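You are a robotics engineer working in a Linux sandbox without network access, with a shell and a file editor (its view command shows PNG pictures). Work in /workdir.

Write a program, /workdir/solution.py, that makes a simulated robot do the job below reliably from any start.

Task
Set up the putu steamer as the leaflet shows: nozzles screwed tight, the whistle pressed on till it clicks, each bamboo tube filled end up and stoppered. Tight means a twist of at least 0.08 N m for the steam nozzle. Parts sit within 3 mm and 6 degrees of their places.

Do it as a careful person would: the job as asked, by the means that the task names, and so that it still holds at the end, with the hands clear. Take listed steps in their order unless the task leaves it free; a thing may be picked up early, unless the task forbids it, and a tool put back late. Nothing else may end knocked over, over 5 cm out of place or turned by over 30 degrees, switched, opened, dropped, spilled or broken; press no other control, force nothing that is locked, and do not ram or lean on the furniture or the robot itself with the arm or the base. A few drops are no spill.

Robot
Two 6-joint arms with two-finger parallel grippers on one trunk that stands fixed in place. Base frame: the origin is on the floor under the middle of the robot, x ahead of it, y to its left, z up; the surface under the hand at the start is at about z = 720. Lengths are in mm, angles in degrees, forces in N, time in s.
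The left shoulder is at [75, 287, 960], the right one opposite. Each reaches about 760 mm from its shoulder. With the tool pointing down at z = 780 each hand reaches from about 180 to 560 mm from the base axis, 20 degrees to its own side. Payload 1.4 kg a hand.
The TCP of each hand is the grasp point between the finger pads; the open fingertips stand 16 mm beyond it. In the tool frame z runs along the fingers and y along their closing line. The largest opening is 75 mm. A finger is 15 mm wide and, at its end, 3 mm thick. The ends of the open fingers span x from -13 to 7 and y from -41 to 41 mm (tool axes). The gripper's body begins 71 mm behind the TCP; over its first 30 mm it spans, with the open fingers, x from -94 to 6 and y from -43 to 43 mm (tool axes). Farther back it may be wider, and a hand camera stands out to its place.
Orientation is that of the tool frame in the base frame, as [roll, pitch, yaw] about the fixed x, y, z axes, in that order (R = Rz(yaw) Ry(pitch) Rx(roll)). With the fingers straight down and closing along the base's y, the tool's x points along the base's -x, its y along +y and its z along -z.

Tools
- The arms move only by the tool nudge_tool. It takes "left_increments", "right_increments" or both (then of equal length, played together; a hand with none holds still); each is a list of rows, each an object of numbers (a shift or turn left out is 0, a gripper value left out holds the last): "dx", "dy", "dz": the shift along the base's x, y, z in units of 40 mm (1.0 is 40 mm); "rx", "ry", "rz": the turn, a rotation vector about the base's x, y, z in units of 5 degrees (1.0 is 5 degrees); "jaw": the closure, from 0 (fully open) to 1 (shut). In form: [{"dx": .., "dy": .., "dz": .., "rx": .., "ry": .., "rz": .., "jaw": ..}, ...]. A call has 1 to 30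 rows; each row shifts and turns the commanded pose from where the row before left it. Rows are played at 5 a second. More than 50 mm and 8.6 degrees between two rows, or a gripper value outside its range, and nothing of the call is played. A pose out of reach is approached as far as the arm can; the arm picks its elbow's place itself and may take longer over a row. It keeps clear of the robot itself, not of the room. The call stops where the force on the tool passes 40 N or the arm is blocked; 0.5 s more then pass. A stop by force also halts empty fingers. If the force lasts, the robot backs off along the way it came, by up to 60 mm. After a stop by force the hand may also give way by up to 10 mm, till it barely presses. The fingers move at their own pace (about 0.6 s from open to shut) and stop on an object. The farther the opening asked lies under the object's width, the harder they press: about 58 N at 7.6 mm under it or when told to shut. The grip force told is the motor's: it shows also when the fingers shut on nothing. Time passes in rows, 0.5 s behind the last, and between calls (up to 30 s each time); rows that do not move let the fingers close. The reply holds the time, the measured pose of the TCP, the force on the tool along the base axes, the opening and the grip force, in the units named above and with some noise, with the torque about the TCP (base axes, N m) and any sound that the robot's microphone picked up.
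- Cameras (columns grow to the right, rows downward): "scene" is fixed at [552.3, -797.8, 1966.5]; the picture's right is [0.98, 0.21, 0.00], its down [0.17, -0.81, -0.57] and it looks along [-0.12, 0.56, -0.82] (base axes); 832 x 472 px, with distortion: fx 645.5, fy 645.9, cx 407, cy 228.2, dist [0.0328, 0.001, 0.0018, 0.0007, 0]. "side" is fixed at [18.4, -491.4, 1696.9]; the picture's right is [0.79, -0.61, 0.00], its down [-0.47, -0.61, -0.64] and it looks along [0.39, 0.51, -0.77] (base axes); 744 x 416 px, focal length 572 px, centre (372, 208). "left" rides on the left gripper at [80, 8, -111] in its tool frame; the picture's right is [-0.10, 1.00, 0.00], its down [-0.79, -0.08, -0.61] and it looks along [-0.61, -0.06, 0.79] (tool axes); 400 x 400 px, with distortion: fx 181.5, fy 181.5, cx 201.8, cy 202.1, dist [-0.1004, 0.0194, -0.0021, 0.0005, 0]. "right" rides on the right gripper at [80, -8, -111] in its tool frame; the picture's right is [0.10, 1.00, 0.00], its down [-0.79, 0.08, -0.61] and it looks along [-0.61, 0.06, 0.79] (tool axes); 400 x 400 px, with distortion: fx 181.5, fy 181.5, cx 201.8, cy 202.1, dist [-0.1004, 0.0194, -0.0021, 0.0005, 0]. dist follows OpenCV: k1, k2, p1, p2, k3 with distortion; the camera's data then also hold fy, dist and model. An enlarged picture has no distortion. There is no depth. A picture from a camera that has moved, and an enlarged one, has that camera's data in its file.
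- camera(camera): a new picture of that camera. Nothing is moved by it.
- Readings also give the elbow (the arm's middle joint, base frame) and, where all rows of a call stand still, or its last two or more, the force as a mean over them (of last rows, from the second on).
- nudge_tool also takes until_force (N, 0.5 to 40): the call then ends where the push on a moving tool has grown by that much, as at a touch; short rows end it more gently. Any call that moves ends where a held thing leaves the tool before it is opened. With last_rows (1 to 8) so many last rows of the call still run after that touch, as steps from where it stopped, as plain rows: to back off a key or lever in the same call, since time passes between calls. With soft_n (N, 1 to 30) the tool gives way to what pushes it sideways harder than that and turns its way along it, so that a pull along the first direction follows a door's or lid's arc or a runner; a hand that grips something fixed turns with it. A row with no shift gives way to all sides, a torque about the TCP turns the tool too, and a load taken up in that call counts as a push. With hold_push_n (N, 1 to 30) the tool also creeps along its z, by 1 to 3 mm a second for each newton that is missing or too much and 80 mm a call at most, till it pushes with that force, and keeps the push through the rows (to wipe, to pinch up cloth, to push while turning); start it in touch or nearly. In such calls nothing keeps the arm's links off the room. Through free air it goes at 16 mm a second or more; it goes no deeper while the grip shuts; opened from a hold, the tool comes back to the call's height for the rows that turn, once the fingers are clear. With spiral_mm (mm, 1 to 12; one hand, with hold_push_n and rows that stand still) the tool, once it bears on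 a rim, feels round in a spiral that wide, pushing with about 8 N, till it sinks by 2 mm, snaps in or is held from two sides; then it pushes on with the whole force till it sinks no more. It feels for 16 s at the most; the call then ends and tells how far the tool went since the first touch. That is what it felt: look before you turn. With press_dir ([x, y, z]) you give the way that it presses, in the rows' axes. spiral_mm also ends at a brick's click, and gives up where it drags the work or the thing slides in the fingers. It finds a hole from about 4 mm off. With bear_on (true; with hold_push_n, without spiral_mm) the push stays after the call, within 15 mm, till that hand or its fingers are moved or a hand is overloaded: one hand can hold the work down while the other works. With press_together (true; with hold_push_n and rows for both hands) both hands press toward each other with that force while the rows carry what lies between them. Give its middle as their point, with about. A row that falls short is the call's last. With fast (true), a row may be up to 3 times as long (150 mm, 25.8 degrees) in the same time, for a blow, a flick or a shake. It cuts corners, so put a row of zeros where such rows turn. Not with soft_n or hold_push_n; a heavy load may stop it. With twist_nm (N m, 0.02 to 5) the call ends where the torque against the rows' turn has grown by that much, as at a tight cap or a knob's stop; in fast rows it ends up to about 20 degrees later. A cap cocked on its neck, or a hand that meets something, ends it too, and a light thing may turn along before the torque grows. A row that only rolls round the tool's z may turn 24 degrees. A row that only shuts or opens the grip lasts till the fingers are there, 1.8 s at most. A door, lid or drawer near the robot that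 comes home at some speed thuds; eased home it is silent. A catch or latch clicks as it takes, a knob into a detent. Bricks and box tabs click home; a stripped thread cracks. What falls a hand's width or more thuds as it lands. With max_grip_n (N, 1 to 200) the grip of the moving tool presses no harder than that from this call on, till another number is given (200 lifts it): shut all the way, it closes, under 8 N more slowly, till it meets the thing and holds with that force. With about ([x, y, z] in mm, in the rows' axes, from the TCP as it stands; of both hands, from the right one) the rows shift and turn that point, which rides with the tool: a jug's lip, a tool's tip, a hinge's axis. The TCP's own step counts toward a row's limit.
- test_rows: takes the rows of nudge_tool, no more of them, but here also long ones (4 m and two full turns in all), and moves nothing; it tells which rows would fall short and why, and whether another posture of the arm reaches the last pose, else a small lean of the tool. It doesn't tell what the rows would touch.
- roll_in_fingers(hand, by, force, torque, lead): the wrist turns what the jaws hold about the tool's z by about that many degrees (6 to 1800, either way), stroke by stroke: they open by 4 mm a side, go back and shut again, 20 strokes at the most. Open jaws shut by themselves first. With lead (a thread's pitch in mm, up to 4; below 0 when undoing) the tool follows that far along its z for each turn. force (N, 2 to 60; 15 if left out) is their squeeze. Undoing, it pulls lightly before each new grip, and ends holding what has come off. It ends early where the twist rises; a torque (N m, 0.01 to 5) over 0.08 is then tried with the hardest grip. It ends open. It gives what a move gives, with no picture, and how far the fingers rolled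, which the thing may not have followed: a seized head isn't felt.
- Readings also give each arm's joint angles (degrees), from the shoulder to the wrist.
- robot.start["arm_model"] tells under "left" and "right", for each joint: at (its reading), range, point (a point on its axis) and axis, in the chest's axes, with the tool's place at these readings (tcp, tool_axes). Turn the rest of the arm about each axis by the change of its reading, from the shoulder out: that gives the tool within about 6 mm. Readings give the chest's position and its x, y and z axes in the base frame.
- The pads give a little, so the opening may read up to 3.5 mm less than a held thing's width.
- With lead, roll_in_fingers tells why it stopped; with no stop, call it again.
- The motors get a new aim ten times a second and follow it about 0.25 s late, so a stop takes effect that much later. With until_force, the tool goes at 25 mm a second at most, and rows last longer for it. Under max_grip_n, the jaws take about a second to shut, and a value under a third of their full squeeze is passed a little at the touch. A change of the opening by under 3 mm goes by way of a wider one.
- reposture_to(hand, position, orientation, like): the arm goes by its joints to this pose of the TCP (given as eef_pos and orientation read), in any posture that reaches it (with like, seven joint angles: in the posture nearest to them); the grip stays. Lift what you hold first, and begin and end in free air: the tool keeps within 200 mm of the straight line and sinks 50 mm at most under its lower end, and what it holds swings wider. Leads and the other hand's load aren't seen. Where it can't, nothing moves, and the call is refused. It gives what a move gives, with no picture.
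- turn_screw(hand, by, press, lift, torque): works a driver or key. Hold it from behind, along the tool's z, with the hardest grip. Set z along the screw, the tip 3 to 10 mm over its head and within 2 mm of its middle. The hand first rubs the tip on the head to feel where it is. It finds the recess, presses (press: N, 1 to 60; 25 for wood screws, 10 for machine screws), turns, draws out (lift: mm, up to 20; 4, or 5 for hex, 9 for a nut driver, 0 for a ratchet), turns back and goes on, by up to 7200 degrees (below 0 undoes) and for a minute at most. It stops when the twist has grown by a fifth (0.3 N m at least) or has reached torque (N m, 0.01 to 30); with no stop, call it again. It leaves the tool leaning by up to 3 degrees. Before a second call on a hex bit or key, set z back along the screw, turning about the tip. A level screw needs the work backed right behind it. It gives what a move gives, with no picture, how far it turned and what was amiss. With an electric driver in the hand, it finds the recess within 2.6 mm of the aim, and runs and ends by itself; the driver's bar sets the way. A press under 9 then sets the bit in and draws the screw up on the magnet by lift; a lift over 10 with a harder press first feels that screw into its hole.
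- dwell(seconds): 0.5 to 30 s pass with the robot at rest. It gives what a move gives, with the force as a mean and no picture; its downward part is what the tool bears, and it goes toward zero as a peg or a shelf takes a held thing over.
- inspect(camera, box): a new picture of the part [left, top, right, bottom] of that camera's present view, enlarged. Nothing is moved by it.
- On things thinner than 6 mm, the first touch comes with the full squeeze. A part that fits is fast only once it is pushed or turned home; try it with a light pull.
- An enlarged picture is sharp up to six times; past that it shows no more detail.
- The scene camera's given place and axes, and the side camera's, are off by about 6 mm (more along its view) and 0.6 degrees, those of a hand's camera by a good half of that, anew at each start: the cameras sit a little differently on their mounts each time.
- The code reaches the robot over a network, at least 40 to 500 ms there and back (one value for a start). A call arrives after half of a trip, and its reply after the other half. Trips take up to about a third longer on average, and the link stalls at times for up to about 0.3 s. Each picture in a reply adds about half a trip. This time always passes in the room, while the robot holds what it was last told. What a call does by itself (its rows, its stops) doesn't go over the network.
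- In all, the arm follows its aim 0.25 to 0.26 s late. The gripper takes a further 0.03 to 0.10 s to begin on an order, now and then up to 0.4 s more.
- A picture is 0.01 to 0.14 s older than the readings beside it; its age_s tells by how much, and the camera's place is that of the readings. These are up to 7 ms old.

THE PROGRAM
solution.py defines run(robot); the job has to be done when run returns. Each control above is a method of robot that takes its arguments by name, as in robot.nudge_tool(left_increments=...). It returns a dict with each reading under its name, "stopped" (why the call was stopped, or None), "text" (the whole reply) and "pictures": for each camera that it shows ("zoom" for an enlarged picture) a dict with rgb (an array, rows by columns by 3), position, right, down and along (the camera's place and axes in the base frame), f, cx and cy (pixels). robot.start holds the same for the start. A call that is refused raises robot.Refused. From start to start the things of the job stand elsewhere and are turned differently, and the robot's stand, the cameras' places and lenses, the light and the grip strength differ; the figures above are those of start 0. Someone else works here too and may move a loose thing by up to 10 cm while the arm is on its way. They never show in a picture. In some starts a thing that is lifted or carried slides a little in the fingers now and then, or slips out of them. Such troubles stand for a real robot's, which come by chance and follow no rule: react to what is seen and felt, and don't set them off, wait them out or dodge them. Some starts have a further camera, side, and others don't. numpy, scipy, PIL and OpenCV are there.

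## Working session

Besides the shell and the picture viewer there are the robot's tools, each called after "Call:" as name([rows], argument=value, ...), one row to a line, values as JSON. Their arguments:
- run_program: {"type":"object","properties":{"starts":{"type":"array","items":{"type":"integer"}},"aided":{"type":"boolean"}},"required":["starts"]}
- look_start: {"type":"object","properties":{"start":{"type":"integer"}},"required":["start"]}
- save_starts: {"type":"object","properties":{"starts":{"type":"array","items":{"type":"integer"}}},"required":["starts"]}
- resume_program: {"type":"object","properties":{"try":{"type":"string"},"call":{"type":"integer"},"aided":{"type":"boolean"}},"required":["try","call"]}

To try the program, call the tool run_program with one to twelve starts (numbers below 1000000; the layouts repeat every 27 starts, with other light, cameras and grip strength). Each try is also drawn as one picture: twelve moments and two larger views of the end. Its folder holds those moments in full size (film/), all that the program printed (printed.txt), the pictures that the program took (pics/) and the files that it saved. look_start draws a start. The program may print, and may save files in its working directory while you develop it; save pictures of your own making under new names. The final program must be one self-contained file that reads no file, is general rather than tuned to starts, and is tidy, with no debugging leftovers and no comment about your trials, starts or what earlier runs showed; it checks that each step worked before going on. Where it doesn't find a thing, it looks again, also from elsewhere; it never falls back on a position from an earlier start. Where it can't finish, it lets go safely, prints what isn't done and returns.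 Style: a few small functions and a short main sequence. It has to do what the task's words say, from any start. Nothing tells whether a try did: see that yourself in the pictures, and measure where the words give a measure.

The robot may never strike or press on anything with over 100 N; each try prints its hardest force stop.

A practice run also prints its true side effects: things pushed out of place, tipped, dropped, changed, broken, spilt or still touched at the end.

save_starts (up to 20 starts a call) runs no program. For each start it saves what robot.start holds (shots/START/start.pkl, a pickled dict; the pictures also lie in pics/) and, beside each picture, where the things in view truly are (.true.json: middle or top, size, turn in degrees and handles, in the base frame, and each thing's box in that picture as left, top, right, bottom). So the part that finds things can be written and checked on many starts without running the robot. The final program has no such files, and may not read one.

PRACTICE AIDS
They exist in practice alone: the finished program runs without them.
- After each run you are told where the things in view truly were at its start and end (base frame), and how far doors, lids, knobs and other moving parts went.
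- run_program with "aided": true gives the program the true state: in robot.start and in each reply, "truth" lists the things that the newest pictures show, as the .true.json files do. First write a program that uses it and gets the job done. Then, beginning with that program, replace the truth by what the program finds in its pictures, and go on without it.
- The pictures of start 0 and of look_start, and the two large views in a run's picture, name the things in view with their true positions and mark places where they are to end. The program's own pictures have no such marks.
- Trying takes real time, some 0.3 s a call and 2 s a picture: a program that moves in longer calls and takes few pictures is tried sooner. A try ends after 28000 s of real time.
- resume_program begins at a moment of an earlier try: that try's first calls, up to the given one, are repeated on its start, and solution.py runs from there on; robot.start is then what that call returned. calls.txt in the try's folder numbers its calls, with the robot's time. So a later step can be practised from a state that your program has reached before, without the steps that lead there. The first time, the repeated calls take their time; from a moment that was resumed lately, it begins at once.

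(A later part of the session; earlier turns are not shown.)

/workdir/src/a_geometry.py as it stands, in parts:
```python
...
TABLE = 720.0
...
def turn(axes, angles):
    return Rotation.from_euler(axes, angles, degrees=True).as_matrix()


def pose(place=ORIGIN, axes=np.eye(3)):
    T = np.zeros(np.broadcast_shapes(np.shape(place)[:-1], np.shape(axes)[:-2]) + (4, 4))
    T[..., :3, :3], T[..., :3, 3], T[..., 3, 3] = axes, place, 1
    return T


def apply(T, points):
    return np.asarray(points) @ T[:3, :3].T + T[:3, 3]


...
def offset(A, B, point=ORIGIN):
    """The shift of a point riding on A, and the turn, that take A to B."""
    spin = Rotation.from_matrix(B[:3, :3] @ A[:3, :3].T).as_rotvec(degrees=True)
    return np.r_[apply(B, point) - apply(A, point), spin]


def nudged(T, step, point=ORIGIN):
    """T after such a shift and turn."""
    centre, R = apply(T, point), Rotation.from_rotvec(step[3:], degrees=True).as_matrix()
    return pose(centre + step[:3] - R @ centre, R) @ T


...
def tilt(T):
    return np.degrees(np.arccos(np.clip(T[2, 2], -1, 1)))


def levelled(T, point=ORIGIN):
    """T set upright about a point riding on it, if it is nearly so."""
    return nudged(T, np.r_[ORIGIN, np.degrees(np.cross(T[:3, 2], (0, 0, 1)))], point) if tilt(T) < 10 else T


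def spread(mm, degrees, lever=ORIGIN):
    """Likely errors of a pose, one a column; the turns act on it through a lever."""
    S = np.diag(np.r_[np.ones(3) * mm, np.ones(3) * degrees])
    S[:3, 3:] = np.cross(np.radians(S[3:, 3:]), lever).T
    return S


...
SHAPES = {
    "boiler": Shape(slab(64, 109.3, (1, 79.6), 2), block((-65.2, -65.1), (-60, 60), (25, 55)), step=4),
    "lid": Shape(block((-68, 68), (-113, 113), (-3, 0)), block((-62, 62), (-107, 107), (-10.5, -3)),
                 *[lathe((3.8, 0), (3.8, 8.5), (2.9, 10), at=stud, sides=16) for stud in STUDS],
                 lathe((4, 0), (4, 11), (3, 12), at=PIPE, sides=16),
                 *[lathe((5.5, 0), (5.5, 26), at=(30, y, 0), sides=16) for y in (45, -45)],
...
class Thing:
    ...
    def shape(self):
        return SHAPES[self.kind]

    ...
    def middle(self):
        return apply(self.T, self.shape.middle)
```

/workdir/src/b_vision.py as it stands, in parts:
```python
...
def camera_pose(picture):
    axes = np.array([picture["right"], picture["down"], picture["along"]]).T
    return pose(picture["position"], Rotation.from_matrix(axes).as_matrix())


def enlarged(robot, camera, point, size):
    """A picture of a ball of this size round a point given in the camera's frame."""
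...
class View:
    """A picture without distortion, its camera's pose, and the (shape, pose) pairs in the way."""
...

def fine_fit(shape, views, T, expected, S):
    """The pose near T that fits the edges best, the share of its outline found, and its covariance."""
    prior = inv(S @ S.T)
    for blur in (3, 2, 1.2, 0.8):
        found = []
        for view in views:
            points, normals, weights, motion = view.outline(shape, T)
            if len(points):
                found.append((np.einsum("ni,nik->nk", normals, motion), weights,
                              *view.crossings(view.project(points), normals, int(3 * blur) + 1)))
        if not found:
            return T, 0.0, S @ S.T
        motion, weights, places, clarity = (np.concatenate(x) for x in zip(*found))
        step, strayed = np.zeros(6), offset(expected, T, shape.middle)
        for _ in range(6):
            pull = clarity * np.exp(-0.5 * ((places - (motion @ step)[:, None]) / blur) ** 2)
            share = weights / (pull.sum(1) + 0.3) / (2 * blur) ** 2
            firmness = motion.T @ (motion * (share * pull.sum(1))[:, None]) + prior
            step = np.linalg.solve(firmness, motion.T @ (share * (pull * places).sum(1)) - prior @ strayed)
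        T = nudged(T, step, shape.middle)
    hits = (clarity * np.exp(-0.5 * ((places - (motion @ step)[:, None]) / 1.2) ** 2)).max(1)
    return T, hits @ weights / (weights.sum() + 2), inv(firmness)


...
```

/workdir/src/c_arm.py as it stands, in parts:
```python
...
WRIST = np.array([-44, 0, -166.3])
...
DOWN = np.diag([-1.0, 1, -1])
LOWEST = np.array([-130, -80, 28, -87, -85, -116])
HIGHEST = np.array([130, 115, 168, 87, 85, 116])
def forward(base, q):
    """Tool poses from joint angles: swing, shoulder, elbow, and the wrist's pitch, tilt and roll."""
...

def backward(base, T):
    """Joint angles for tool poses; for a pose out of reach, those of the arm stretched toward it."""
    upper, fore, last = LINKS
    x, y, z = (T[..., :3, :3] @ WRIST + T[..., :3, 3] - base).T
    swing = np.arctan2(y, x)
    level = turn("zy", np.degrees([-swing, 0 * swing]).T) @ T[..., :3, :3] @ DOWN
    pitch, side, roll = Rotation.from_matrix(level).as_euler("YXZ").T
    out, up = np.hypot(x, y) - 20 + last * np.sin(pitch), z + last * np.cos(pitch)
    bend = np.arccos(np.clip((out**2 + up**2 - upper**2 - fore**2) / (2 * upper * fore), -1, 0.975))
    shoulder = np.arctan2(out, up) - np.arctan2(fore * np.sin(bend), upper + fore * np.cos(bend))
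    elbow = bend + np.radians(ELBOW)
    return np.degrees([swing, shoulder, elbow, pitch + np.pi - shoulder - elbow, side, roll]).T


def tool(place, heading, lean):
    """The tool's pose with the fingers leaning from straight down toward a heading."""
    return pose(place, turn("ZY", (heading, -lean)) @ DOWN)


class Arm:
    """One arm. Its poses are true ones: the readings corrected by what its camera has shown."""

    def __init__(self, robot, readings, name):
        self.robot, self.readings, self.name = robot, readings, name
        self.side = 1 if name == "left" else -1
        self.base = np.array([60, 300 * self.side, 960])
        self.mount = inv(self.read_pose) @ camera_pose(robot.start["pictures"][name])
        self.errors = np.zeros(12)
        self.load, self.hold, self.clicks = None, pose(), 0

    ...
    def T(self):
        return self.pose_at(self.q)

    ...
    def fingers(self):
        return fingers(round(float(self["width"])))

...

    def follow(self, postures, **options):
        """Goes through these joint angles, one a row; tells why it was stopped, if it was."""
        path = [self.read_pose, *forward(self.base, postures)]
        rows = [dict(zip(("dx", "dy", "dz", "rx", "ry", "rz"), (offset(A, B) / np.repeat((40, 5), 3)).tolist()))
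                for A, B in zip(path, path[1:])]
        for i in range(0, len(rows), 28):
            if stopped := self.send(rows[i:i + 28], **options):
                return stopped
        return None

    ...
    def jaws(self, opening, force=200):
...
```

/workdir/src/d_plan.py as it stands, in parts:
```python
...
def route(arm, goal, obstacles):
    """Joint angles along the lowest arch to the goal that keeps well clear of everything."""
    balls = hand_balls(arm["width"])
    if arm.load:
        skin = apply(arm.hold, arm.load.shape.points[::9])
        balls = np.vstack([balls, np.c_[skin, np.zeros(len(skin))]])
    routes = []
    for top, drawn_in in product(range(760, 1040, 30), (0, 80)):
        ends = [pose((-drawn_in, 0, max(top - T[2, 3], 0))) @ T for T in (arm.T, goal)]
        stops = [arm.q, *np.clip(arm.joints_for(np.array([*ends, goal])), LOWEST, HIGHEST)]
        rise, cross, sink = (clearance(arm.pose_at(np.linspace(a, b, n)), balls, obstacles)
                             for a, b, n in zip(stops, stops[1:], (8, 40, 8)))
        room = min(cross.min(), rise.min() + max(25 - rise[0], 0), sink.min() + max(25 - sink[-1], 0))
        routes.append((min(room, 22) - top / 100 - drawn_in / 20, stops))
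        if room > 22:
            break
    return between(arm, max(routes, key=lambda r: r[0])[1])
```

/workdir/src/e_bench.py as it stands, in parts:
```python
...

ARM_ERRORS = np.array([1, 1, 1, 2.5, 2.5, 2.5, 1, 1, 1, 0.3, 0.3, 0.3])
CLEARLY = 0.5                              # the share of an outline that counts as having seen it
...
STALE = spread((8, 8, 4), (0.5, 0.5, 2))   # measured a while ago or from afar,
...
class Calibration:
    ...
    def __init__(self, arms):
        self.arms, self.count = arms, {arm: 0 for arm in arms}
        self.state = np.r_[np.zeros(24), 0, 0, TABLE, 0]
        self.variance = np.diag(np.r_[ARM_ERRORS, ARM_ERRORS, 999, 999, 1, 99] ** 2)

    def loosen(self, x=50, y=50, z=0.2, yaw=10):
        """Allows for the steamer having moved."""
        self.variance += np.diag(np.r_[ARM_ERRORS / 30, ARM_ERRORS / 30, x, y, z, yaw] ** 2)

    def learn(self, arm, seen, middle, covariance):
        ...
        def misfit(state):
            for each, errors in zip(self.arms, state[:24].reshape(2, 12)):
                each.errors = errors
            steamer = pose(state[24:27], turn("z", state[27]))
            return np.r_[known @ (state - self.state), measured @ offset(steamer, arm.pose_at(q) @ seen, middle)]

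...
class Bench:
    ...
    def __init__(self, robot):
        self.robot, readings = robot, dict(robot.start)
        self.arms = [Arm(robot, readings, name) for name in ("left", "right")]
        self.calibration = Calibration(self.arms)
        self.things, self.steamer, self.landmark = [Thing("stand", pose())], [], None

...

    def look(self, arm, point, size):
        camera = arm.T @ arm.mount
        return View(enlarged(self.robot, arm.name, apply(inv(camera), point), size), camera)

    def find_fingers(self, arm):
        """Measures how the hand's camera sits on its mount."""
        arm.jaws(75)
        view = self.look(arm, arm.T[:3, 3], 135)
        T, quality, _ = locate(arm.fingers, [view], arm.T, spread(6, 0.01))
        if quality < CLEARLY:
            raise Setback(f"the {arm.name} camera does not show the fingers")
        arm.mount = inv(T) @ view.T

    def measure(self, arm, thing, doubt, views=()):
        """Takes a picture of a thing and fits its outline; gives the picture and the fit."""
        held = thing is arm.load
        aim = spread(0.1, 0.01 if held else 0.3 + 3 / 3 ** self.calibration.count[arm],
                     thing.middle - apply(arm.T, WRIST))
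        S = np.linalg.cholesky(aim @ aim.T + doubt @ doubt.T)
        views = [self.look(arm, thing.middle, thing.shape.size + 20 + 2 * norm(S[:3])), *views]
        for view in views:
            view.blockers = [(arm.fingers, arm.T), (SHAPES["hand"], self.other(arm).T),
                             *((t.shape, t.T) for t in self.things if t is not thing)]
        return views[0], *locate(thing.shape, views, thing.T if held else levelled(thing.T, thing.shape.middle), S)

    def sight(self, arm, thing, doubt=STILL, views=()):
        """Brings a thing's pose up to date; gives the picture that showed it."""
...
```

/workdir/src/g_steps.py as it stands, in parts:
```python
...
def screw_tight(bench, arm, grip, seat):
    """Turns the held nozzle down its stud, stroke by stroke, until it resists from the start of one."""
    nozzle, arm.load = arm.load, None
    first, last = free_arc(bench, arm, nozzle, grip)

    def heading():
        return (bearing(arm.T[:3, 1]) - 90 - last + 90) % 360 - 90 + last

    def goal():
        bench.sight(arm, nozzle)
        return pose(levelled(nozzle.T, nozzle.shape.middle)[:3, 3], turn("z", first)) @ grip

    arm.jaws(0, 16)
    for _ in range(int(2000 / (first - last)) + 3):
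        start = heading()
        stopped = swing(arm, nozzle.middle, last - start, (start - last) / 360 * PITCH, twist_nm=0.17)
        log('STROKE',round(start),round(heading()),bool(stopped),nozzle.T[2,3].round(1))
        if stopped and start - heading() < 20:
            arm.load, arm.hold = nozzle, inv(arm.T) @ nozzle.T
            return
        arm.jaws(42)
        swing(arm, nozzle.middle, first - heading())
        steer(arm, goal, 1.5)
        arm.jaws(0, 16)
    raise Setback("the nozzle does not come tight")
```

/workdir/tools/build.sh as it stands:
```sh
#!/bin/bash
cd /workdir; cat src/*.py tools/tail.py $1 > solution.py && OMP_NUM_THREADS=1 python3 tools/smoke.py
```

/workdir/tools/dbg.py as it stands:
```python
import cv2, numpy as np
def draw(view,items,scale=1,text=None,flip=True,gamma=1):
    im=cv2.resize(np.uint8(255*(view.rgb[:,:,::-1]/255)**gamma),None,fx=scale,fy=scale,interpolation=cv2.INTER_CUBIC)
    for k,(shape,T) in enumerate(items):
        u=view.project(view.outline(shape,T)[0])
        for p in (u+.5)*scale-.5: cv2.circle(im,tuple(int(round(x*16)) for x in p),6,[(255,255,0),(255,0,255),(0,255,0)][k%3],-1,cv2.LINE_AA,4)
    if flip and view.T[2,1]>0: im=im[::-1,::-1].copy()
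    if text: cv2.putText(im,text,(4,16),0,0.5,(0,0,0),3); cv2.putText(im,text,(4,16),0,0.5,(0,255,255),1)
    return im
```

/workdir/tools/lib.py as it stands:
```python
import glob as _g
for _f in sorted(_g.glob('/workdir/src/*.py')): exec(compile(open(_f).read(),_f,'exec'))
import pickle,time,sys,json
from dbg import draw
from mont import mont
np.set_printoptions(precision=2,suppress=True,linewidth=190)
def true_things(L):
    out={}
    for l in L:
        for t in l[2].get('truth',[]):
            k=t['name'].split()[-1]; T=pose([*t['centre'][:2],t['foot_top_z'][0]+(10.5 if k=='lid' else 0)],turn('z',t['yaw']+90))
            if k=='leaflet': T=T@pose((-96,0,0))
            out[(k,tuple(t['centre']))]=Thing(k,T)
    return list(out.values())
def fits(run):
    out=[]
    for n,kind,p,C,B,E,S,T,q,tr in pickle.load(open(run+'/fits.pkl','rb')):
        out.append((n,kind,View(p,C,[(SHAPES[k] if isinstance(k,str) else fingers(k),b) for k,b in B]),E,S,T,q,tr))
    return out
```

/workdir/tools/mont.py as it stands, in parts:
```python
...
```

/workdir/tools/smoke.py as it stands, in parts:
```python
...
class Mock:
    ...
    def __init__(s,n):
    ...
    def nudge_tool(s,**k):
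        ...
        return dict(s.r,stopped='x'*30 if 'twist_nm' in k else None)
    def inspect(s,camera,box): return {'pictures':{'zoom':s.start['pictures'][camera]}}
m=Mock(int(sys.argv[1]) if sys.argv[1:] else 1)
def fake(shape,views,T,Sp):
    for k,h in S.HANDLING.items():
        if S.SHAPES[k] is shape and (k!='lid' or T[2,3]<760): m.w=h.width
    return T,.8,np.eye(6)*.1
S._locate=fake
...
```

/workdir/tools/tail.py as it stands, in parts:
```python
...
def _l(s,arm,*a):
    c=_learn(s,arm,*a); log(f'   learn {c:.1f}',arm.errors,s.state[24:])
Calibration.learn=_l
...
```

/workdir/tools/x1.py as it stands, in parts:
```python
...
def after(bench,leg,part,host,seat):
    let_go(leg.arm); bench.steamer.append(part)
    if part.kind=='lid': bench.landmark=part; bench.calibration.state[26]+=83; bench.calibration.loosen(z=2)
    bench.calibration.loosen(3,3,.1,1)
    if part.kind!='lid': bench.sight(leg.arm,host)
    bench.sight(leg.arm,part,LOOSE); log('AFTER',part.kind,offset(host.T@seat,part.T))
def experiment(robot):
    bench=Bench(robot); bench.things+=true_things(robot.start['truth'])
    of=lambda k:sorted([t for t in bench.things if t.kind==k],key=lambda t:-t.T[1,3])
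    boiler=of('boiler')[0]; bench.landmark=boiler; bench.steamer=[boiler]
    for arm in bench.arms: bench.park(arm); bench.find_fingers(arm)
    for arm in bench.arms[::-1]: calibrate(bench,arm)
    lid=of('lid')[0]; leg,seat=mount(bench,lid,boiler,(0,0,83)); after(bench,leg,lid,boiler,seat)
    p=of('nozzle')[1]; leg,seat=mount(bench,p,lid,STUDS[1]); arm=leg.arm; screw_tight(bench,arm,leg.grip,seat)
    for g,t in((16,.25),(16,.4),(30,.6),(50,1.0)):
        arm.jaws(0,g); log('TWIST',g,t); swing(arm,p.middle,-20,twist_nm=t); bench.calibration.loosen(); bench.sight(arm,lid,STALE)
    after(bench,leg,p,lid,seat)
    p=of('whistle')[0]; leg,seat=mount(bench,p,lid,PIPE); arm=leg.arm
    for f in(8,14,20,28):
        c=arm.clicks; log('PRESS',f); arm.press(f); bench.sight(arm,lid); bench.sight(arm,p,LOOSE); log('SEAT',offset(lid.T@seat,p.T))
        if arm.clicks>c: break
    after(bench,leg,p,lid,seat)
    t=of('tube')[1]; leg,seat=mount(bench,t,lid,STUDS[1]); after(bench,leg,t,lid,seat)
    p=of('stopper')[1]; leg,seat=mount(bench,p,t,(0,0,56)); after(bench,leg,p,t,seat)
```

View /workdir/v/a.png

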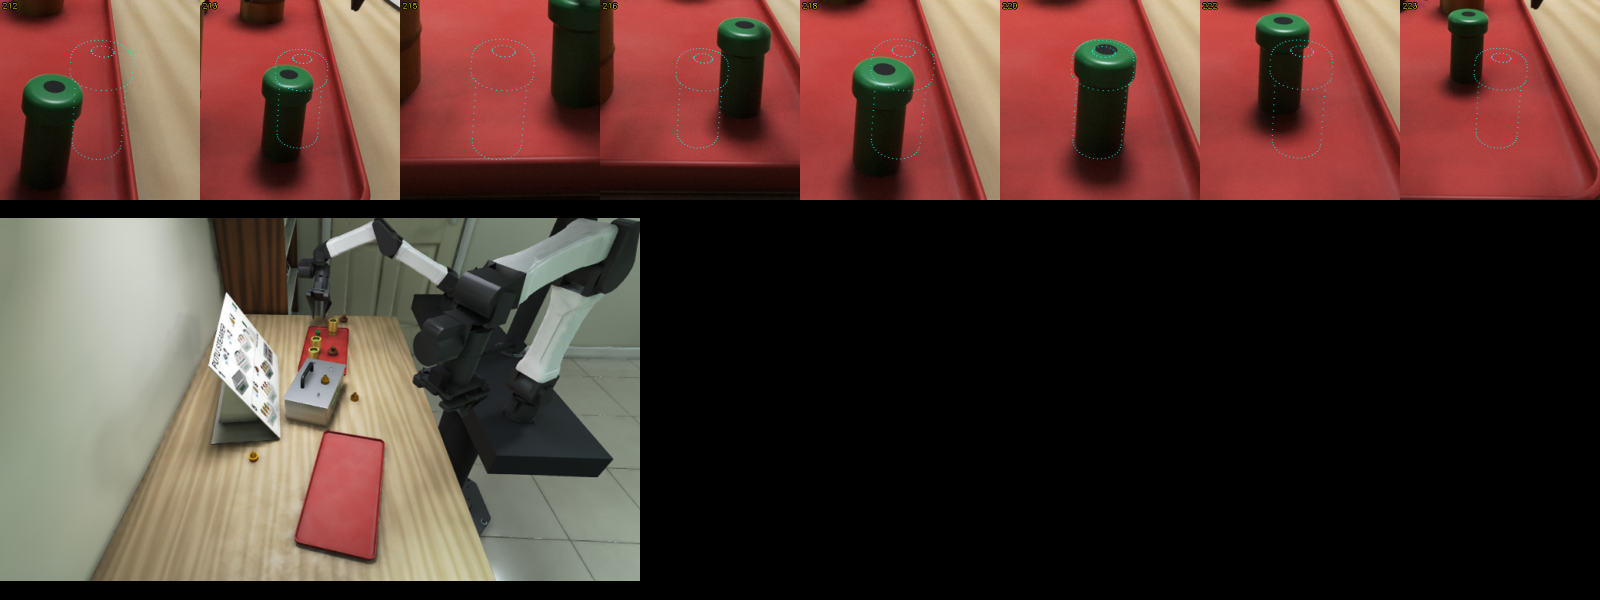

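```bash
cd /workdir && cat > tools/t17.py <<'E'
from lib import *
st,MV=pickle.load(open('runs/013_start3/moves.pkl','rb'))
for n,h,k,r in MV:
    if n>=208: print(n,r['right_joint angles'],r['right_orientation'],backward(np.array([60,-300,960]),pose(r[h+'_eef_pos'],turn('xyz',r[h+'_orientation']))).round(1),r['chest position'])
import glob
for f in sorted(glob.glob('runs/013_start3/pics/*[0-9a-z].json'))[-24:]:
    if 'true' in f: d=json.load(open(f)); print('   ',[(t['name'][-4:],t['centre'],t['tilt']) for t in d['things'] if 'tray' not in t['name']])
    else: d=json.load(open(f)); print(f[-16:],{k:d[k] for k in('position','along','f','cx','cy') if k in d})
E
python3 tools/t17.py | tail -22
```

```text
cs/204_zoom.json {'position': [425.7, 30.0, 882.9], 'along': [0.7705, 0.501, -0.394], 'f': 910.2, 'cx': 191.4, 'cy': 238.4}
cs/206_zoom.json {'position': [427.7, 29.9, 883.3], 'along': [0.7657, 0.5084, -0.3941], 'f': 898.5, 'cx': 191.4, 'cy': 250.3}
cs/208_zoom.json {'position': [429.0, 31.4, 882.6], 'along': [0.761, 0.5131, -0.3971], 'f': 898.5, 'cx': 188.9, 'cy': 245.6}
cs/215_zoom.json {'position': [428.5, 30.1, 881.6], 'along': [0.7682, 0.508, -0.3894], 'f': 898.5, 'cx': 176.2, 'cy': 240.5}
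cs/217_zoom.json {'position': [426.8, 31.0, 880.2], 'along': [0.7657, 0.5092, -0.3929], 'f': 898.5, 'cx': 194.0, 'cy': 235.3}
cs/219_zoom.json {'position': [428.0, 30.7, 884.0], 'along': [0.7636, 0.512, -0.3934], 'f': 897.4, 'cx': 193.8, 'cy': 250.2}
cs/226_zoom.json {'position': [404.0, 107.1, 880.5], 'along': [0.9316, -0.023, -0.3628], 'f': 192.9, 'cx': 202.1, 'cy': 195.4}
cs/229_zoom.json {'position': [412.2, 151.5, 879.8], 'along': [0.8717, -0.3373, -0.3556], 'f': 191.0, 'cx': 187.6, 'cy': 195.4}
cs/232_zoom.json {'position': [433.1, 190.3, 879.9], 'along': [0.7097, -0.6082, -0.3555], 'f': 188.3, 'cx': 174.9, 'cy': 196.0}
cs/235_zoom.json {'position': [462.1, 219.2, 881.4], 'along': [0.4984, -0.7872, -0.3631], 'f': 186.0, 'cx': 169.3, 'cy': 197.8}
cs/238_zoom.json {'position': [471.2, 220.2, 922.9], 'along': [0.4529, -0.8216, -0.3463], 'f': 212.3, 'cx': 174.3, 'cy': 258.8}
cs/239_zoom.json {'position': [471.3, 220.2, 922.9], 'along': [0.4529, -0.8216, -0.3462], 'f': 920.1, 'cx': 209.7, 'cy': 501.7}
cs/244_zoom.json {'position': [550.9, -489.1, 851.0], 'along': [0.0636, 0.9783, -0.1973], 'f': 717.6, 'cx': 188.7, 'cy': 547.1}
cs/245_zoom.json {'position': [550.9, -489.1, 851.0], 'along': [0.0636, 0.9783, -0.1973], 'f': 991.5, 'cx': 284.7, 'cy': 619.8}
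cs/247_zoom.json {'position': [570.5, -473.5, 828.9], 'along': [0.0599, 0.9791, -0.1941], 'f': 887.0, 'cx': 201.8, 'cy': 532.1}
cs/248_zoom.json {'position': [574.1, -474.4, 834.2], 'along': [0.0699, 0.9785, -0.1941], 'f': 734.8, 'cx': 201.4, 'cy': 477.4}
cs/250_zoom.json {'position': [564.3, -470.1, 823.0], 'along': [0.0727, 0.9807, -0.1816], 'f': 881.9, 'cx': 181.3, 'cy': 561.0}
cs/251_zoom.json {'position': [564.4, -470.2, 823.0], 'along': [0.0731, 0.9806, -0.1819], 'f': 728.5, 'cx': 184.3, 'cy': 500.6}
cs/253_zoom.json {'position': [568.9, -472.0, 838.7], 'along': [0.0709, 0.9794, -0.1889], 'f': 879.0, 'cx': 244.8, 'cy': 560.5}
cs/255_zoom.json {'position': [568.3, -472.5, 829.8], 'along': [0.0697, 0.9784, -0.1943], 'f': 874.9, 'cx': 216.8, 'cy': 535.5}
cs/257_zoom.json {'position': [566.8, -472.8, 829.4], 'along': [0.0622, 0.9796, -0.1911], 'f': 874.9, 'cx': 249.4, 'cy': 531.0}
cs/258_zoom.json {'position': [566.8, -472.8, 829.4], 'along': [0.0623, 0.9796, -0.1911], 'f': 739.0, 'cx': 242.6, 'cy': 481.7}
```

```bash
cd /workdir && python3 tools/t17.py | head -6; sed -n '208,216p' runs/013_start3/calls.txt | tr '\n' ';'
```

```text
208 [-14.9, 68.4, 0.0, 37.3, 81.2, 49.5, -99.9] [179.4, 40.9, -97.7] [-14.9  68.5  37.3  81.2  40.4 100. ] [-0.0, 0.2, 960.1]
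211 [-12.7, 78.3, 0.0, 22.6, 84.4, 49.2, -97.5] [179.5, 41.1, -97.4] [-12.7  76.3  26.6  82.3  40.8  97.4] [-0.0, 0.2, 960.1]
214 [-12.7, 71.3, 0.0, 37.9, 75.0, 48.3, -96.7] [-179.6, 41.9, -97.4] [-12.7  71.3  37.9  75.1  41.7  96.8] [-0.0, 0.2, 960.1]
217 [-12.7, 75.5, 0.0, 25.6, 83.2, 48.8, -96.7] [-179.8, 41.4, -97.5] [-12.7  75.   26.6  82.7  41.2  96.7] [-0.0, 0.2, 960.1]
219 [-12.7, 75.3, 0.0, 28.4, 81.0, 49.1, -96.7] [179.7, 41.1, -97.9] [-12.7  75.   28.9  80.6  40.9  96.6] [-0.0, 0.2, 960.1]
221 [-12.8, 77.3, 0.0, 24.5, 84.1, 49.1, -97.1] [178.4, 41.2, -98.4] [-12.7  76.3  26.6  83.   40.9  97.1] [-0.0, 0.2, 960.1]
208 342.1 s nudge_tool;209 342.2 s inspect;210 342.5 s inspect;211 345.1 s nudge_tool;212 345.1 s inspect;213 345.4 s inspect;214 347.2 s nudge_tool;215 347.3 s inspect;216 347.6 s inspect;
```

```bash
cd /workdir && cat > tools/t18.py <<'E'
from lib import *
import glob,re
def data(run):
    F=fits(run); st,MV=pickle.load(open(run+'/moves.pkl','rb')); J=[json.load(open(f)) for f in sorted(glob.glob(run+'/pics/*_zoom.json'),key=lambda f:int(f.split('/')[-1].split('_')[0]))]
    assert len(J)==len(F); out={'left':[],'right':[]}; M={}
    for f,j in zip(F,J):
        n,h,k,r=[m for m in MV if m[0]<f[0]][-1]; C=camera_pose(j); R=pose(r[h+'_eef_pos'],turn('xyz',r[h+'_orientation']))
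        if f[1]=='fingers': M[h]=(inv(R)@C,inv(f[5])@f[2].T); continue
        if not f[7] or f[6]<.7 or f[7][0]['tilt'] or (run[5:8]=='013' and f[0]>210) or tilt(f[5])>2 and f[1]=='lid': continue
        R=C@inv(M[h][0]); t=f[7][0]; mid={'lid':15,'boiler':40}.get(f[1],SHAPES[f[1]].middle[2])
        out[h].append((backward(np.array([60,300 if h=='left' else -300,960]),R),M[h][1]@inv(f[2].T)@f[5]@pose((0,0,mid)),pose(t['centre'],turn('z',t['yaw']+90)),f[1] in('lid','boiler')))
    return out
for run in sys.argv[1:]:
  for h,D in data(run).items():
    base=np.array([60,300 if h=='left' else -300,960])
    def res(x): return np.array([offset(T,forward(base,q+x[:6])@nudged(pose(),x[6:])@S)*(1,1,1,1,1,y) for q,S,T,y in D])
    print(run[5:],h,len(D),'raw',np.sqrt((res(np.zeros(12))**2).mean(0)).round(1))
    for name,sg in(('joints',[5]*6+[1]*3+[.3]*3),('all',[5]*6+[9]*3+[5]*3)):
        x=least_squares(lambda x:np.r_[(res(x)/(1,1,1,.4,.4,.5)).ravel(),x/sg],np.zeros(12)).x
        print('  ',name,x.round(1),np.sqrt((res(x)**2).mean(0)).round(1))
E
OMP_NUM_THREADS=1 python3 tools/t18.py runs/012_start1 runs/013_start3
```

```text
012_start1 left 93 raw [3.1 4.8 4.3 2.6 3.1 0.5]
   joints [-0.  -3.8  4.7 -4.  -1.3  1.4  5.5 -0.2  8.4 -0.  -0.1  0. ] [1.7 1.8 1.3 0.3 0.3 0.1]
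   all [-0.  -4.1  4.9 -4.  -1.3  0.8  6.1 -0.8 10.2  0.   0.  -0.6] [1.6 1.9 1.4 0.3 0.2 0.2]
012_start1 right 4 raw [2.4 1.3 2.  0.5 0.3 1.2]
   joints [-0.2 -0.   0.3 -0.1  0.9  1.2  0.8  0.   0.2  0.  -0.2 -0. ] [0.6 0.7 0.1 0.1 0.2 0.1]
   all [-0.2 -0.3  0.4 -0.   1.   0.7  2.  -0.1  2.4  0.1 -0.2 -0.6] [0.4 0.7 0.1 0.1 0.  0.1]
013_start3 left 64 raw [1.3 2.8 4.1 2.3 1.6 1.2]
   joints [-0.6  0.4 -1.1  1.5  1.8 -1.9  1.4 -1.2  4.7  0.   0.3  0.1] [0.8 1.6 0.7 0.3 0.2 0.2]
   all [-0.6  0.3 -1.1  1.5  1.8 -1.   1.6 -0.5  5.4  0.   0.3  1.1] [0.8 1.5 0.8 0.3 0.2 0.2]
013_start3 right 6 raw [4.4 9.2 8.5 3.2 1.7 3.9]
   joints [ 0.4 -2.7  4.5 -4.7 -1.2 -5.8  4.5  4.9 -2.2  0.2 -0.4 -0.3] [2.8 1.3 0.8 0.5 0.5 0.1]
   all [ 0.2 -3.1  2.1 -2.1 -1.  -3.7 14.3  9.1  8.   0.6 -0.6  1.5] [1.9 1.1 1.1 0.3 0.2 0.2]
```

```bash
cd /workdir && cat > tools/t19.py <<'E'
import sys; A=sys.argv[1:]; sys.argv=sys.argv[:1]
from t18 import *
def m_base(b,q,x): return pose(x[6:9])@forward(b,q+x[:6])
def m_base2(b,q,x): return pose(x[6:9])@forward(b,q+x[:6])@nudged(pose(),x[9:15])
def m_base3(b,q,x): return nudged(pose(),np.r_[x[6:9],x[9:11],0],b)@forward(b,q+x[:6])
def m_sep(b,q,x): return pose(forward(b,q+x[6:12])[:3,3],forward(b,q+x[:6])[:3,:3])
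for run in A:
  for h,D in data(run).items():
    if len(D)<5: continue
    base=np.array([60,300 if h=='left' else -300,960]); print(run[5:],h,len(D))
    for m,sg in((m_base,[4]*6+[20]*3),(m_base2,[4]*6+[20]*3+[3]*3+[1]*3),(m_base3,[4]*6+[20]*3+[3]*2),(m_sep,[4]*12)):
        def res(x): return np.array([offset(T,m(base,q,x)@S)*(1,1,1,1,1,y) for q,S,T,y in D])
        x=least_squares(lambda x:np.r_[(res(x)/(1,1,1,.4,.4,.5)).ravel(),x/sg],np.zeros(len(sg))).x
        print('  ',m.__name__,x.round(1),np.sqrt((res(x)**2).mean(0)).round(1))
E
OMP_NUM_THREADS=1 python3 tools/t19.py runs/012_start1 runs/013_start3
```

```text
012_start1 left 93
   m_base [ -0.2   0.2   0.7  -4.1  -1.3   1.5 -10.7   8.    3.9] [0.9 0.9 0.6 0.3 0.2 0.2]
   m_base2 [ -0.2  -0.1   1.1  -4.3  -1.3   1.4 -10.8   7.9   5.4   0.2  -0.1   2.6  -0.1   0.1  -0.1] [0.7 0.9 0.5 0.3 0.2 0.1]
   m_base3 [  0.1   0.1   0.5  -3.7  -1.6   1.5 -11.6   6.2   1.4   0.2  -0.2] [0.8 0.9 0.5 0.3 0.2 0.1]
   m_sep [ 0.2 -1.1 -1.1 -1.1 -1.5  1.1 -1.  -1.1  1.6 -1.4  1.9  1.6] [1.4 2.3 2.  0.3 0.2 0.2]
013_start3 left 64
   m_base [-0.4 -0.4  0.4  1.1  1.5 -2.1  5.4 -3.6 -4.4] [0.9 1.3 0.8 0.3 0.2 0.2]
   m_base2 [-0.4 -0.1 -0.1  1.1  1.7 -2.   3.2 -2.8 -0.5  0.9 -0.6  2.9  0.2  0.2  0.2] [0.8 1.3 0.7 0.3 0.2 0.2]
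   m_base3 [-0.4  0.7 -0.2  1.3  1.4 -2.   3.7 -2.9 -4.  -0.1 -0.8] [0.8 1.2 0.6 0.2 0.2 0.3]
   m_sep [-0.5  0.3  0.3  0.3  1.5 -2.  -0.7  1.4 -2.   2.   2.2  0.3] [0.9 2.3 0.8 0.3 0.2 0.3]
013_start3 right 6
   m_base [ -0.3  -1.    1.2  -3.7  -0.7  -4.7 -16.6   0.9  -2.5] [1.2 0.8 0.5 0.3 0.2 0.2]
   m_base2 [ -0.6  -0.7   1.5  -4.   -0.7  -4.2 -16.2   7.5   1.7   3.6  -1.2  -1.9   0.1  -0.3   0.4] [0.6 0.5 0.5 0.2 0.1 0.1]
   m_base3 [ -0.1   0.8   0.4  -4.   -0.7  -5.2 -18.6  -1.6   1.    0.1  -1. ] [1.2 0.8 0.5 0.2 0.1 0.1]
   m_sep [ -0.9  -1.1  -1.1  -1.1  -0.3  -4.4   1.4  -2.4   3.6  -2.9  -5.1 -12. ] [3.1 3.5 1.1 0.2 0.4 0.1]
```

```bash
cd /workdir && cat > tools/t20.py <<'E'
from lib import *
for run,h,x in(('012_start1','left',[-0.2,0.2,0.7,-4.1,-1.3,1.5,-10.7,8.,3.9]),('013_start3','left',[-0.4,-0.4,0.4,1.1,1.5,-2.1,5.4,-3.6,-4.4]),('013_start3','right',[-0.3,-1.,1.2,-3.7,-0.7,-4.7,-16.6,0.9,-2.5])):
    st,_=pickle.load(open(f'runs/{run}/moves.pkl','rb')); b=np.array([60,300 if h=='left' else -300,960]); x=np.array(x)
    for T in(pose(st[h+'_eef_pos'],turn('xyz',st[h+'_orientation'])),tool((450,0,780),0,0),tool((450,b[1]/2,780),0,0),tool((450,b[1],780),0,0)):
        q=backward(b,T); print(run,h,T[:3,3].round(),(forward(b,q+x[:6])[:3,3]+x[6:]-forward(b,q)[:3,3]).round(1))
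E
python3 tools/t20.py
```

```text
012_start1 left [322.  90. 955.] [-2.  -5.2 -1.5]
012_start1 left [450.   0. 780.] [-2.8 -5.3 -1.9]
012_start1 left [450. 150. 780.] [-0.8 -2.2 -2. ]
012_start1 left [450. 300. 780.] [ 1.5  1.7 -2.3]
013_start3 left [296. 155. 998.] [ 0.8  3.2 -3.8]
013_start3 left [450.   0. 780.] [ 1.7  1.8 -2.4]
013_start3 left [450. 150. 780.] [ 0.4  1.3 -2.4]
013_start3 left [450. 300. 780.] [-0.4 -0.3 -2.1]
013_start3 right [ 339. -510.  955.] [-9.8 -4.4 -3.1]
013_start3 right [450.   0. 780.] [-2.6  8.4 -0.9]
013_start3 right [ 450. -150.  780.] [-4.1  4.2 -1.9]
013_start3 right [ 450. -300.  780.] [-5.3  0.4 -2.2]
```

```bash
cd /workdir && python3 - <<'E'
s=open('src/c_arm.py').read()
s=s.replace("LOWEST = np.array([-130, -80, 28,","AHEAD = np.array([0, 25, 95, 60, 0, 0])\nLOWEST = np.array([-130, -80, 38,")
s=s.replace("-1, 0.975))","-1, 0.93))")
a=s.index('    def __init__(self, robot, readings'); b=s.index('    def follow(')
s=s[:a]+'''    def __init__(self, robot, name):
        self.robot, self.name, self.side = robot, name, 1 if name == "left" else -1
        self.base = np.array([60, 300 * self.side, 960])
        self.load, self.hold, self.clicks = None, pose(), 0
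        self.correct(np.zeros(15))
        self.note(robot.start)
        self.mount = self.given_mount = inv(self.reading) @ camera_pose(robot.start["pictures"][name])

    def correct(self, errors):
        """Sets the errors of the six joints, of the place of a tool held straight ahead, and of the tool itself."""
        drift = (forward(self.base, AHEAD + errors[:6]) - forward(self.base, AHEAD))[:3, 3]
        self.zeros, self.foot, self.flange = errors[:6], self.base + errors[6:9] - drift, nudged(pose(), errors[9:])

    def pose_at(self, q):
        return forward(self.foot, q + self.zeros) @ self.flange

    def joints_for(self, T):
        return backward(self.foot, T @ inv(self.flange)) - self.zeros

    @property
    def q(self):
        return backward(self.base, self.reading, straightest=1)

    @property
    def T(self):
        return self.pose_at(self.q)

    @property
    def fingers(self):
        return fingers(round(self.width))

    def note(self, reply):
        self.reading = pose(reply[f"{self.name}_eef_pos"], turn("xyz", reply[f"{self.name}_orientation"]))
        self.width = reply[f"{self.name}_width"]
        self.clicks += "click" in reply["text"]
        if self.load:
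            self.load.T = self.T @ self.hold

    def send(self, rows, **options):
        reply = self.robot.nudge_tool(**{f"{self.name}_increments": rows + [{}, {}]}, **options)
        self.note(reply)
        return reply["stopped"]

    def look(self, point, size):
        """A view of a ball of this size from the hand's camera, once the arm has come to rest."""
        for _ in range(4):
            picture = enlarged(self.robot, self.name, apply(inv(self.T @ self.mount), point), size)
            before, self.reading = self.reading, camera_pose(picture) @ inv(self.given_mount)
            if norm(offset(before, self.reading)) < 0.8:
                break
            self.send([{}] * 4)
        return View(picture, self.T @ self.mount)

'''+s[b:]
s=s.replace("def backward(base, T):","def backward(base, T, straightest=0.93):").replace("-1, 0.93))","-1, straightest))")
s=s.replace('self["width"]','self.width')
open('src/c_arm.py','w').write(s)
s=open('src/e_bench.py').read()
s=s.replace("np.array([1, 1, 1, 2.5, 2.5, 2.5, 1, 1, 1, 0.3, 0.3, 0.3])","np.repeat([0.6, 3, 4, 1.5, 0.3], 3)")
s=s.replace("np.r_[np.zeros(24), 0, 0, TABLE, 0]","np.r_[0, 0, TABLE, 0, np.zeros(30)]").replace("np.r_[ARM_ERRORS, ARM_ERRORS, 999, 999, 1, 99]","np.r_[999, 999, 1, 99, ARM_ERRORS, ARM_ERRORS]")
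s=s.replace("np.r_[ARM_ERRORS / 30, ARM_ERRORS / 30, x, y, z, yaw]","np.r_[x, y, z, yaw, ARM_ERRORS / 30, ARM_ERRORS / 30]")
s=s.replace("state[:24].reshape(2, 12)):\n                each.errors = errors","state[4:].reshape(2, -1)):\n                each.correct(errors)").replace('pose(state[24:27], turn("z", state[27]))','pose(state[:3], turn("z", state[3]))')
s=s.replace('''        self.robot, readings = robot, dict(robot.start)
        self.arms = [Arm(robot, readings, name) for name in ("left", "right")]''','''        self.robot, self.arms = robot, [Arm(robot, "left"), Arm(robot, "right")]''')
a=s.index('    def look('); b=s.index('    def find_fingers')
s=s[:a]+s[b:]
s=s.replace("self.look(arm, ","arm.look(")
s=s.replace('''        aim = spread(0.1, 0.01 if held else 0.3 + 3 / 3 ** self.calibration.count[arm],
                     thing.middle - apply(arm.T, WRIST))''','''        aim = spread(4, 3, thing.middle - arm.T[:3, 3]) * (0.1 + 3.0 ** -self.calibration.count[arm])''')
s=s.replace('''        held = thing is arm.load
''','').replace("thing.T if held else levelled(thing.T, thing.shape.middle), S)","expected, S)").replace('''        return views[0], *locate''','''        expected = thing.T if thing is arm.load else levelled(thing.T, thing.shape.middle)
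        return views[0], *locate''')
open('src/e_bench.py','w').write(s)
for f in('src/d_plan.py','src/g_steps.py'):
    s=open(f).read().replace('arm["width"]','arm.width').replace('arm.jaws(0, 16)','arm.jaws(0, 28)').replace('twist_nm=0.17','twist_nm=0.16'); open(f,'w').write(s)
s=open('tools/tail.py').read().replace("arm.errors,s.state[24:]","s.state[:4],s.state[4:].reshape(2,-1)[arm.side<0 and 1 or 0]"); open('tools/tail.py','w').write(s)
s=open('tools/x1.py').read().replace("state[26]","state[2]").replace("((16,.25),(16,.4),(30,.6),(50,1.0))","((28,.16),(45,.16),(45,.3))").replace("; bench.calibration.loosen(); bench.sight(arm,lid,STALE)",""); open('tools/x1.py','w').write(s)
s=open('tools/smoke.py').read()
s=s.replace("    def inspect(s,camera,box): return {'pictures':{'zoom':s.start['pictures'][camera]}}","""    def inspect(s,camera,box):
        p=dict(s.start['pictures'][camera])
        if camera in('left','right'):
            rp=lambda r:S.pose(r[camera+'_eef_pos'],S.turn('xyz',r[camera+'_orientation'])); C=rp(s.r)@S.inv(rp(s.start))@S.camera_pose(p)
            p.update(position=C[:3,3],right=C[:3,0],down=C[:3,1],along=C[:3,2])
        return {'pictures':{'zoom':p}}""")
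open('tools/smoke.py','w').write(s)
E
tools/build.sh tools/x1.py
```

```text
~~~~~~~~~~~~^^^^^^^^^^^^
  File "/workdir/solution.py", line 942, in experiment
    for arm in bench.arms: bench.park(arm); bench.find_fingers(arm)
                           ~~~~~~~~~~^^^^^
  File "/workdir/solution.py", line 713, in park
    self.travel(arm, rest)
    ~~~~~~~~~~~^^^^^^^^^^^
  File "/workdir/solution.py", line 707, in travel
    if stopped := arm.follow(route(arm, goal, self.obstacles(arm))):
                  ~~~~~~~~~~^^^^^^^^^^^^^^^^^^^^^^^^^^^^^^^^^^^^^^^
  File "/workdir/solution.py", line 462, in follow
    path = [self.read_pose, *forward(self.base, postures)]
            ^^^^^^^^^^^^^^
AttributeError: 'Arm' object has no attribute 'read_pose'

0 END cpu 0.454507114
```

Call:
run_program(starts=[8], aided=true)

```text
start 8: the program ran to its end; ended at 0 s after 0 calls; force stops 0; side effects: none; picture: runs/014_start8/film.png
truly, at the start (base frame, mm): putu boiler middle [527.0, -7.0, 760.0], turned -83.0 degrees; boiler lid middle [493.0, 349.0, 750.0], turned -90.0 degrees; bamboo tube middle [550.0, -189.0, 756.0], turned 26.0 degrees; wooden stopper middle [447.0, -186.0, 740.0], turned -23.0 degrees; bamboo tube middle [522.0, -294.0, 756.0], turned 32.0 degrees; wooden stopper middle [455.0, -272.0, 740.0], turned 24.0 degrees; bamboo tube middle [451.0, -429.0, 756.0], turned -54.0 degrees; wooden stopper middle [447.0, -362.0, 740.0], turned -90.0 degrees; steam nozzle middle [702.0, 324.0, 733.0], turned 164.0 degrees; steam nozzle middle [362.0, 235.0, 733.0], turned -9.0 degrees; steam nozzle middle [411.0, -74.0, 733.0], turned 159.0 degrees; steam whistle middle [362.0, -474.0, 738.0], turned -8.0 degrees; red bamboo tray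 middle [493.0, -316.0, 726.0], turned -90.0 degrees; red putu tray middle [493.0, 304.0, 726.0], turned -90.0 degrees
truly, at the end (base frame, mm): putu boiler middle [527.0, -7.0, 760.0], turned -83.0 degrees; boiler lid middle [493.0, 349.0, 750.0], turned -90.0 degrees; bamboo tube middle [550.0, -189.0, 756.0], turned 26.0 degrees; wooden stopper middle [447.0, -186.0, 740.0], turned -23.0 degrees; bamboo tube middle [522.0, -294.0, 756.0], turned 32.0 degrees; wooden stopper middle [455.0, -272.0, 740.0], turned 24.0 degrees; bamboo tube middle [451.0, -429.0, 756.0], turned -54.0 degrees; wooden stopper middle [447.0, -362.0, 740.0], turned -90.0 degrees; steam nozzle middle [702.0, 324.0, 733.0], turned 164.0 degrees; steam nozzle middle [362.0, 235.0, 733.0], turned -9.0 degrees; steam nozzle middle [411.0, -74.0, 733.0], turned 159.0 degrees; steam whistle middle [362.0, -474.0, 738.0], turned -8.0 degrees; red bamboo tray middle [493.0, -316.0, 726.0], turned -90.0 degrees; red putu tray middle [493.0, 304.0, 726.0], turned -90.0 degrees
```

```bash
cd /workdir; L=$(ls -d runs/* | tail -1)/log.txt; grep -E "^(14|23) +learn|PLAN|SEAT|AFTER|MISSED|Error|Setback:|hold_|until=[15] |sound|heard|END" $L | sed 's/: the force on the tool changed by as muc//' | cut -c1-200; grep -A1 TWIST $L | grep mv | cut -c55-160; grep STROKE $L | cut -d' ' -f3- | tr '\n' ';'
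```

```text
AttributeError: 'Arm' object has no attribute 'read_pose'
0 END cpu 0.523762433
```

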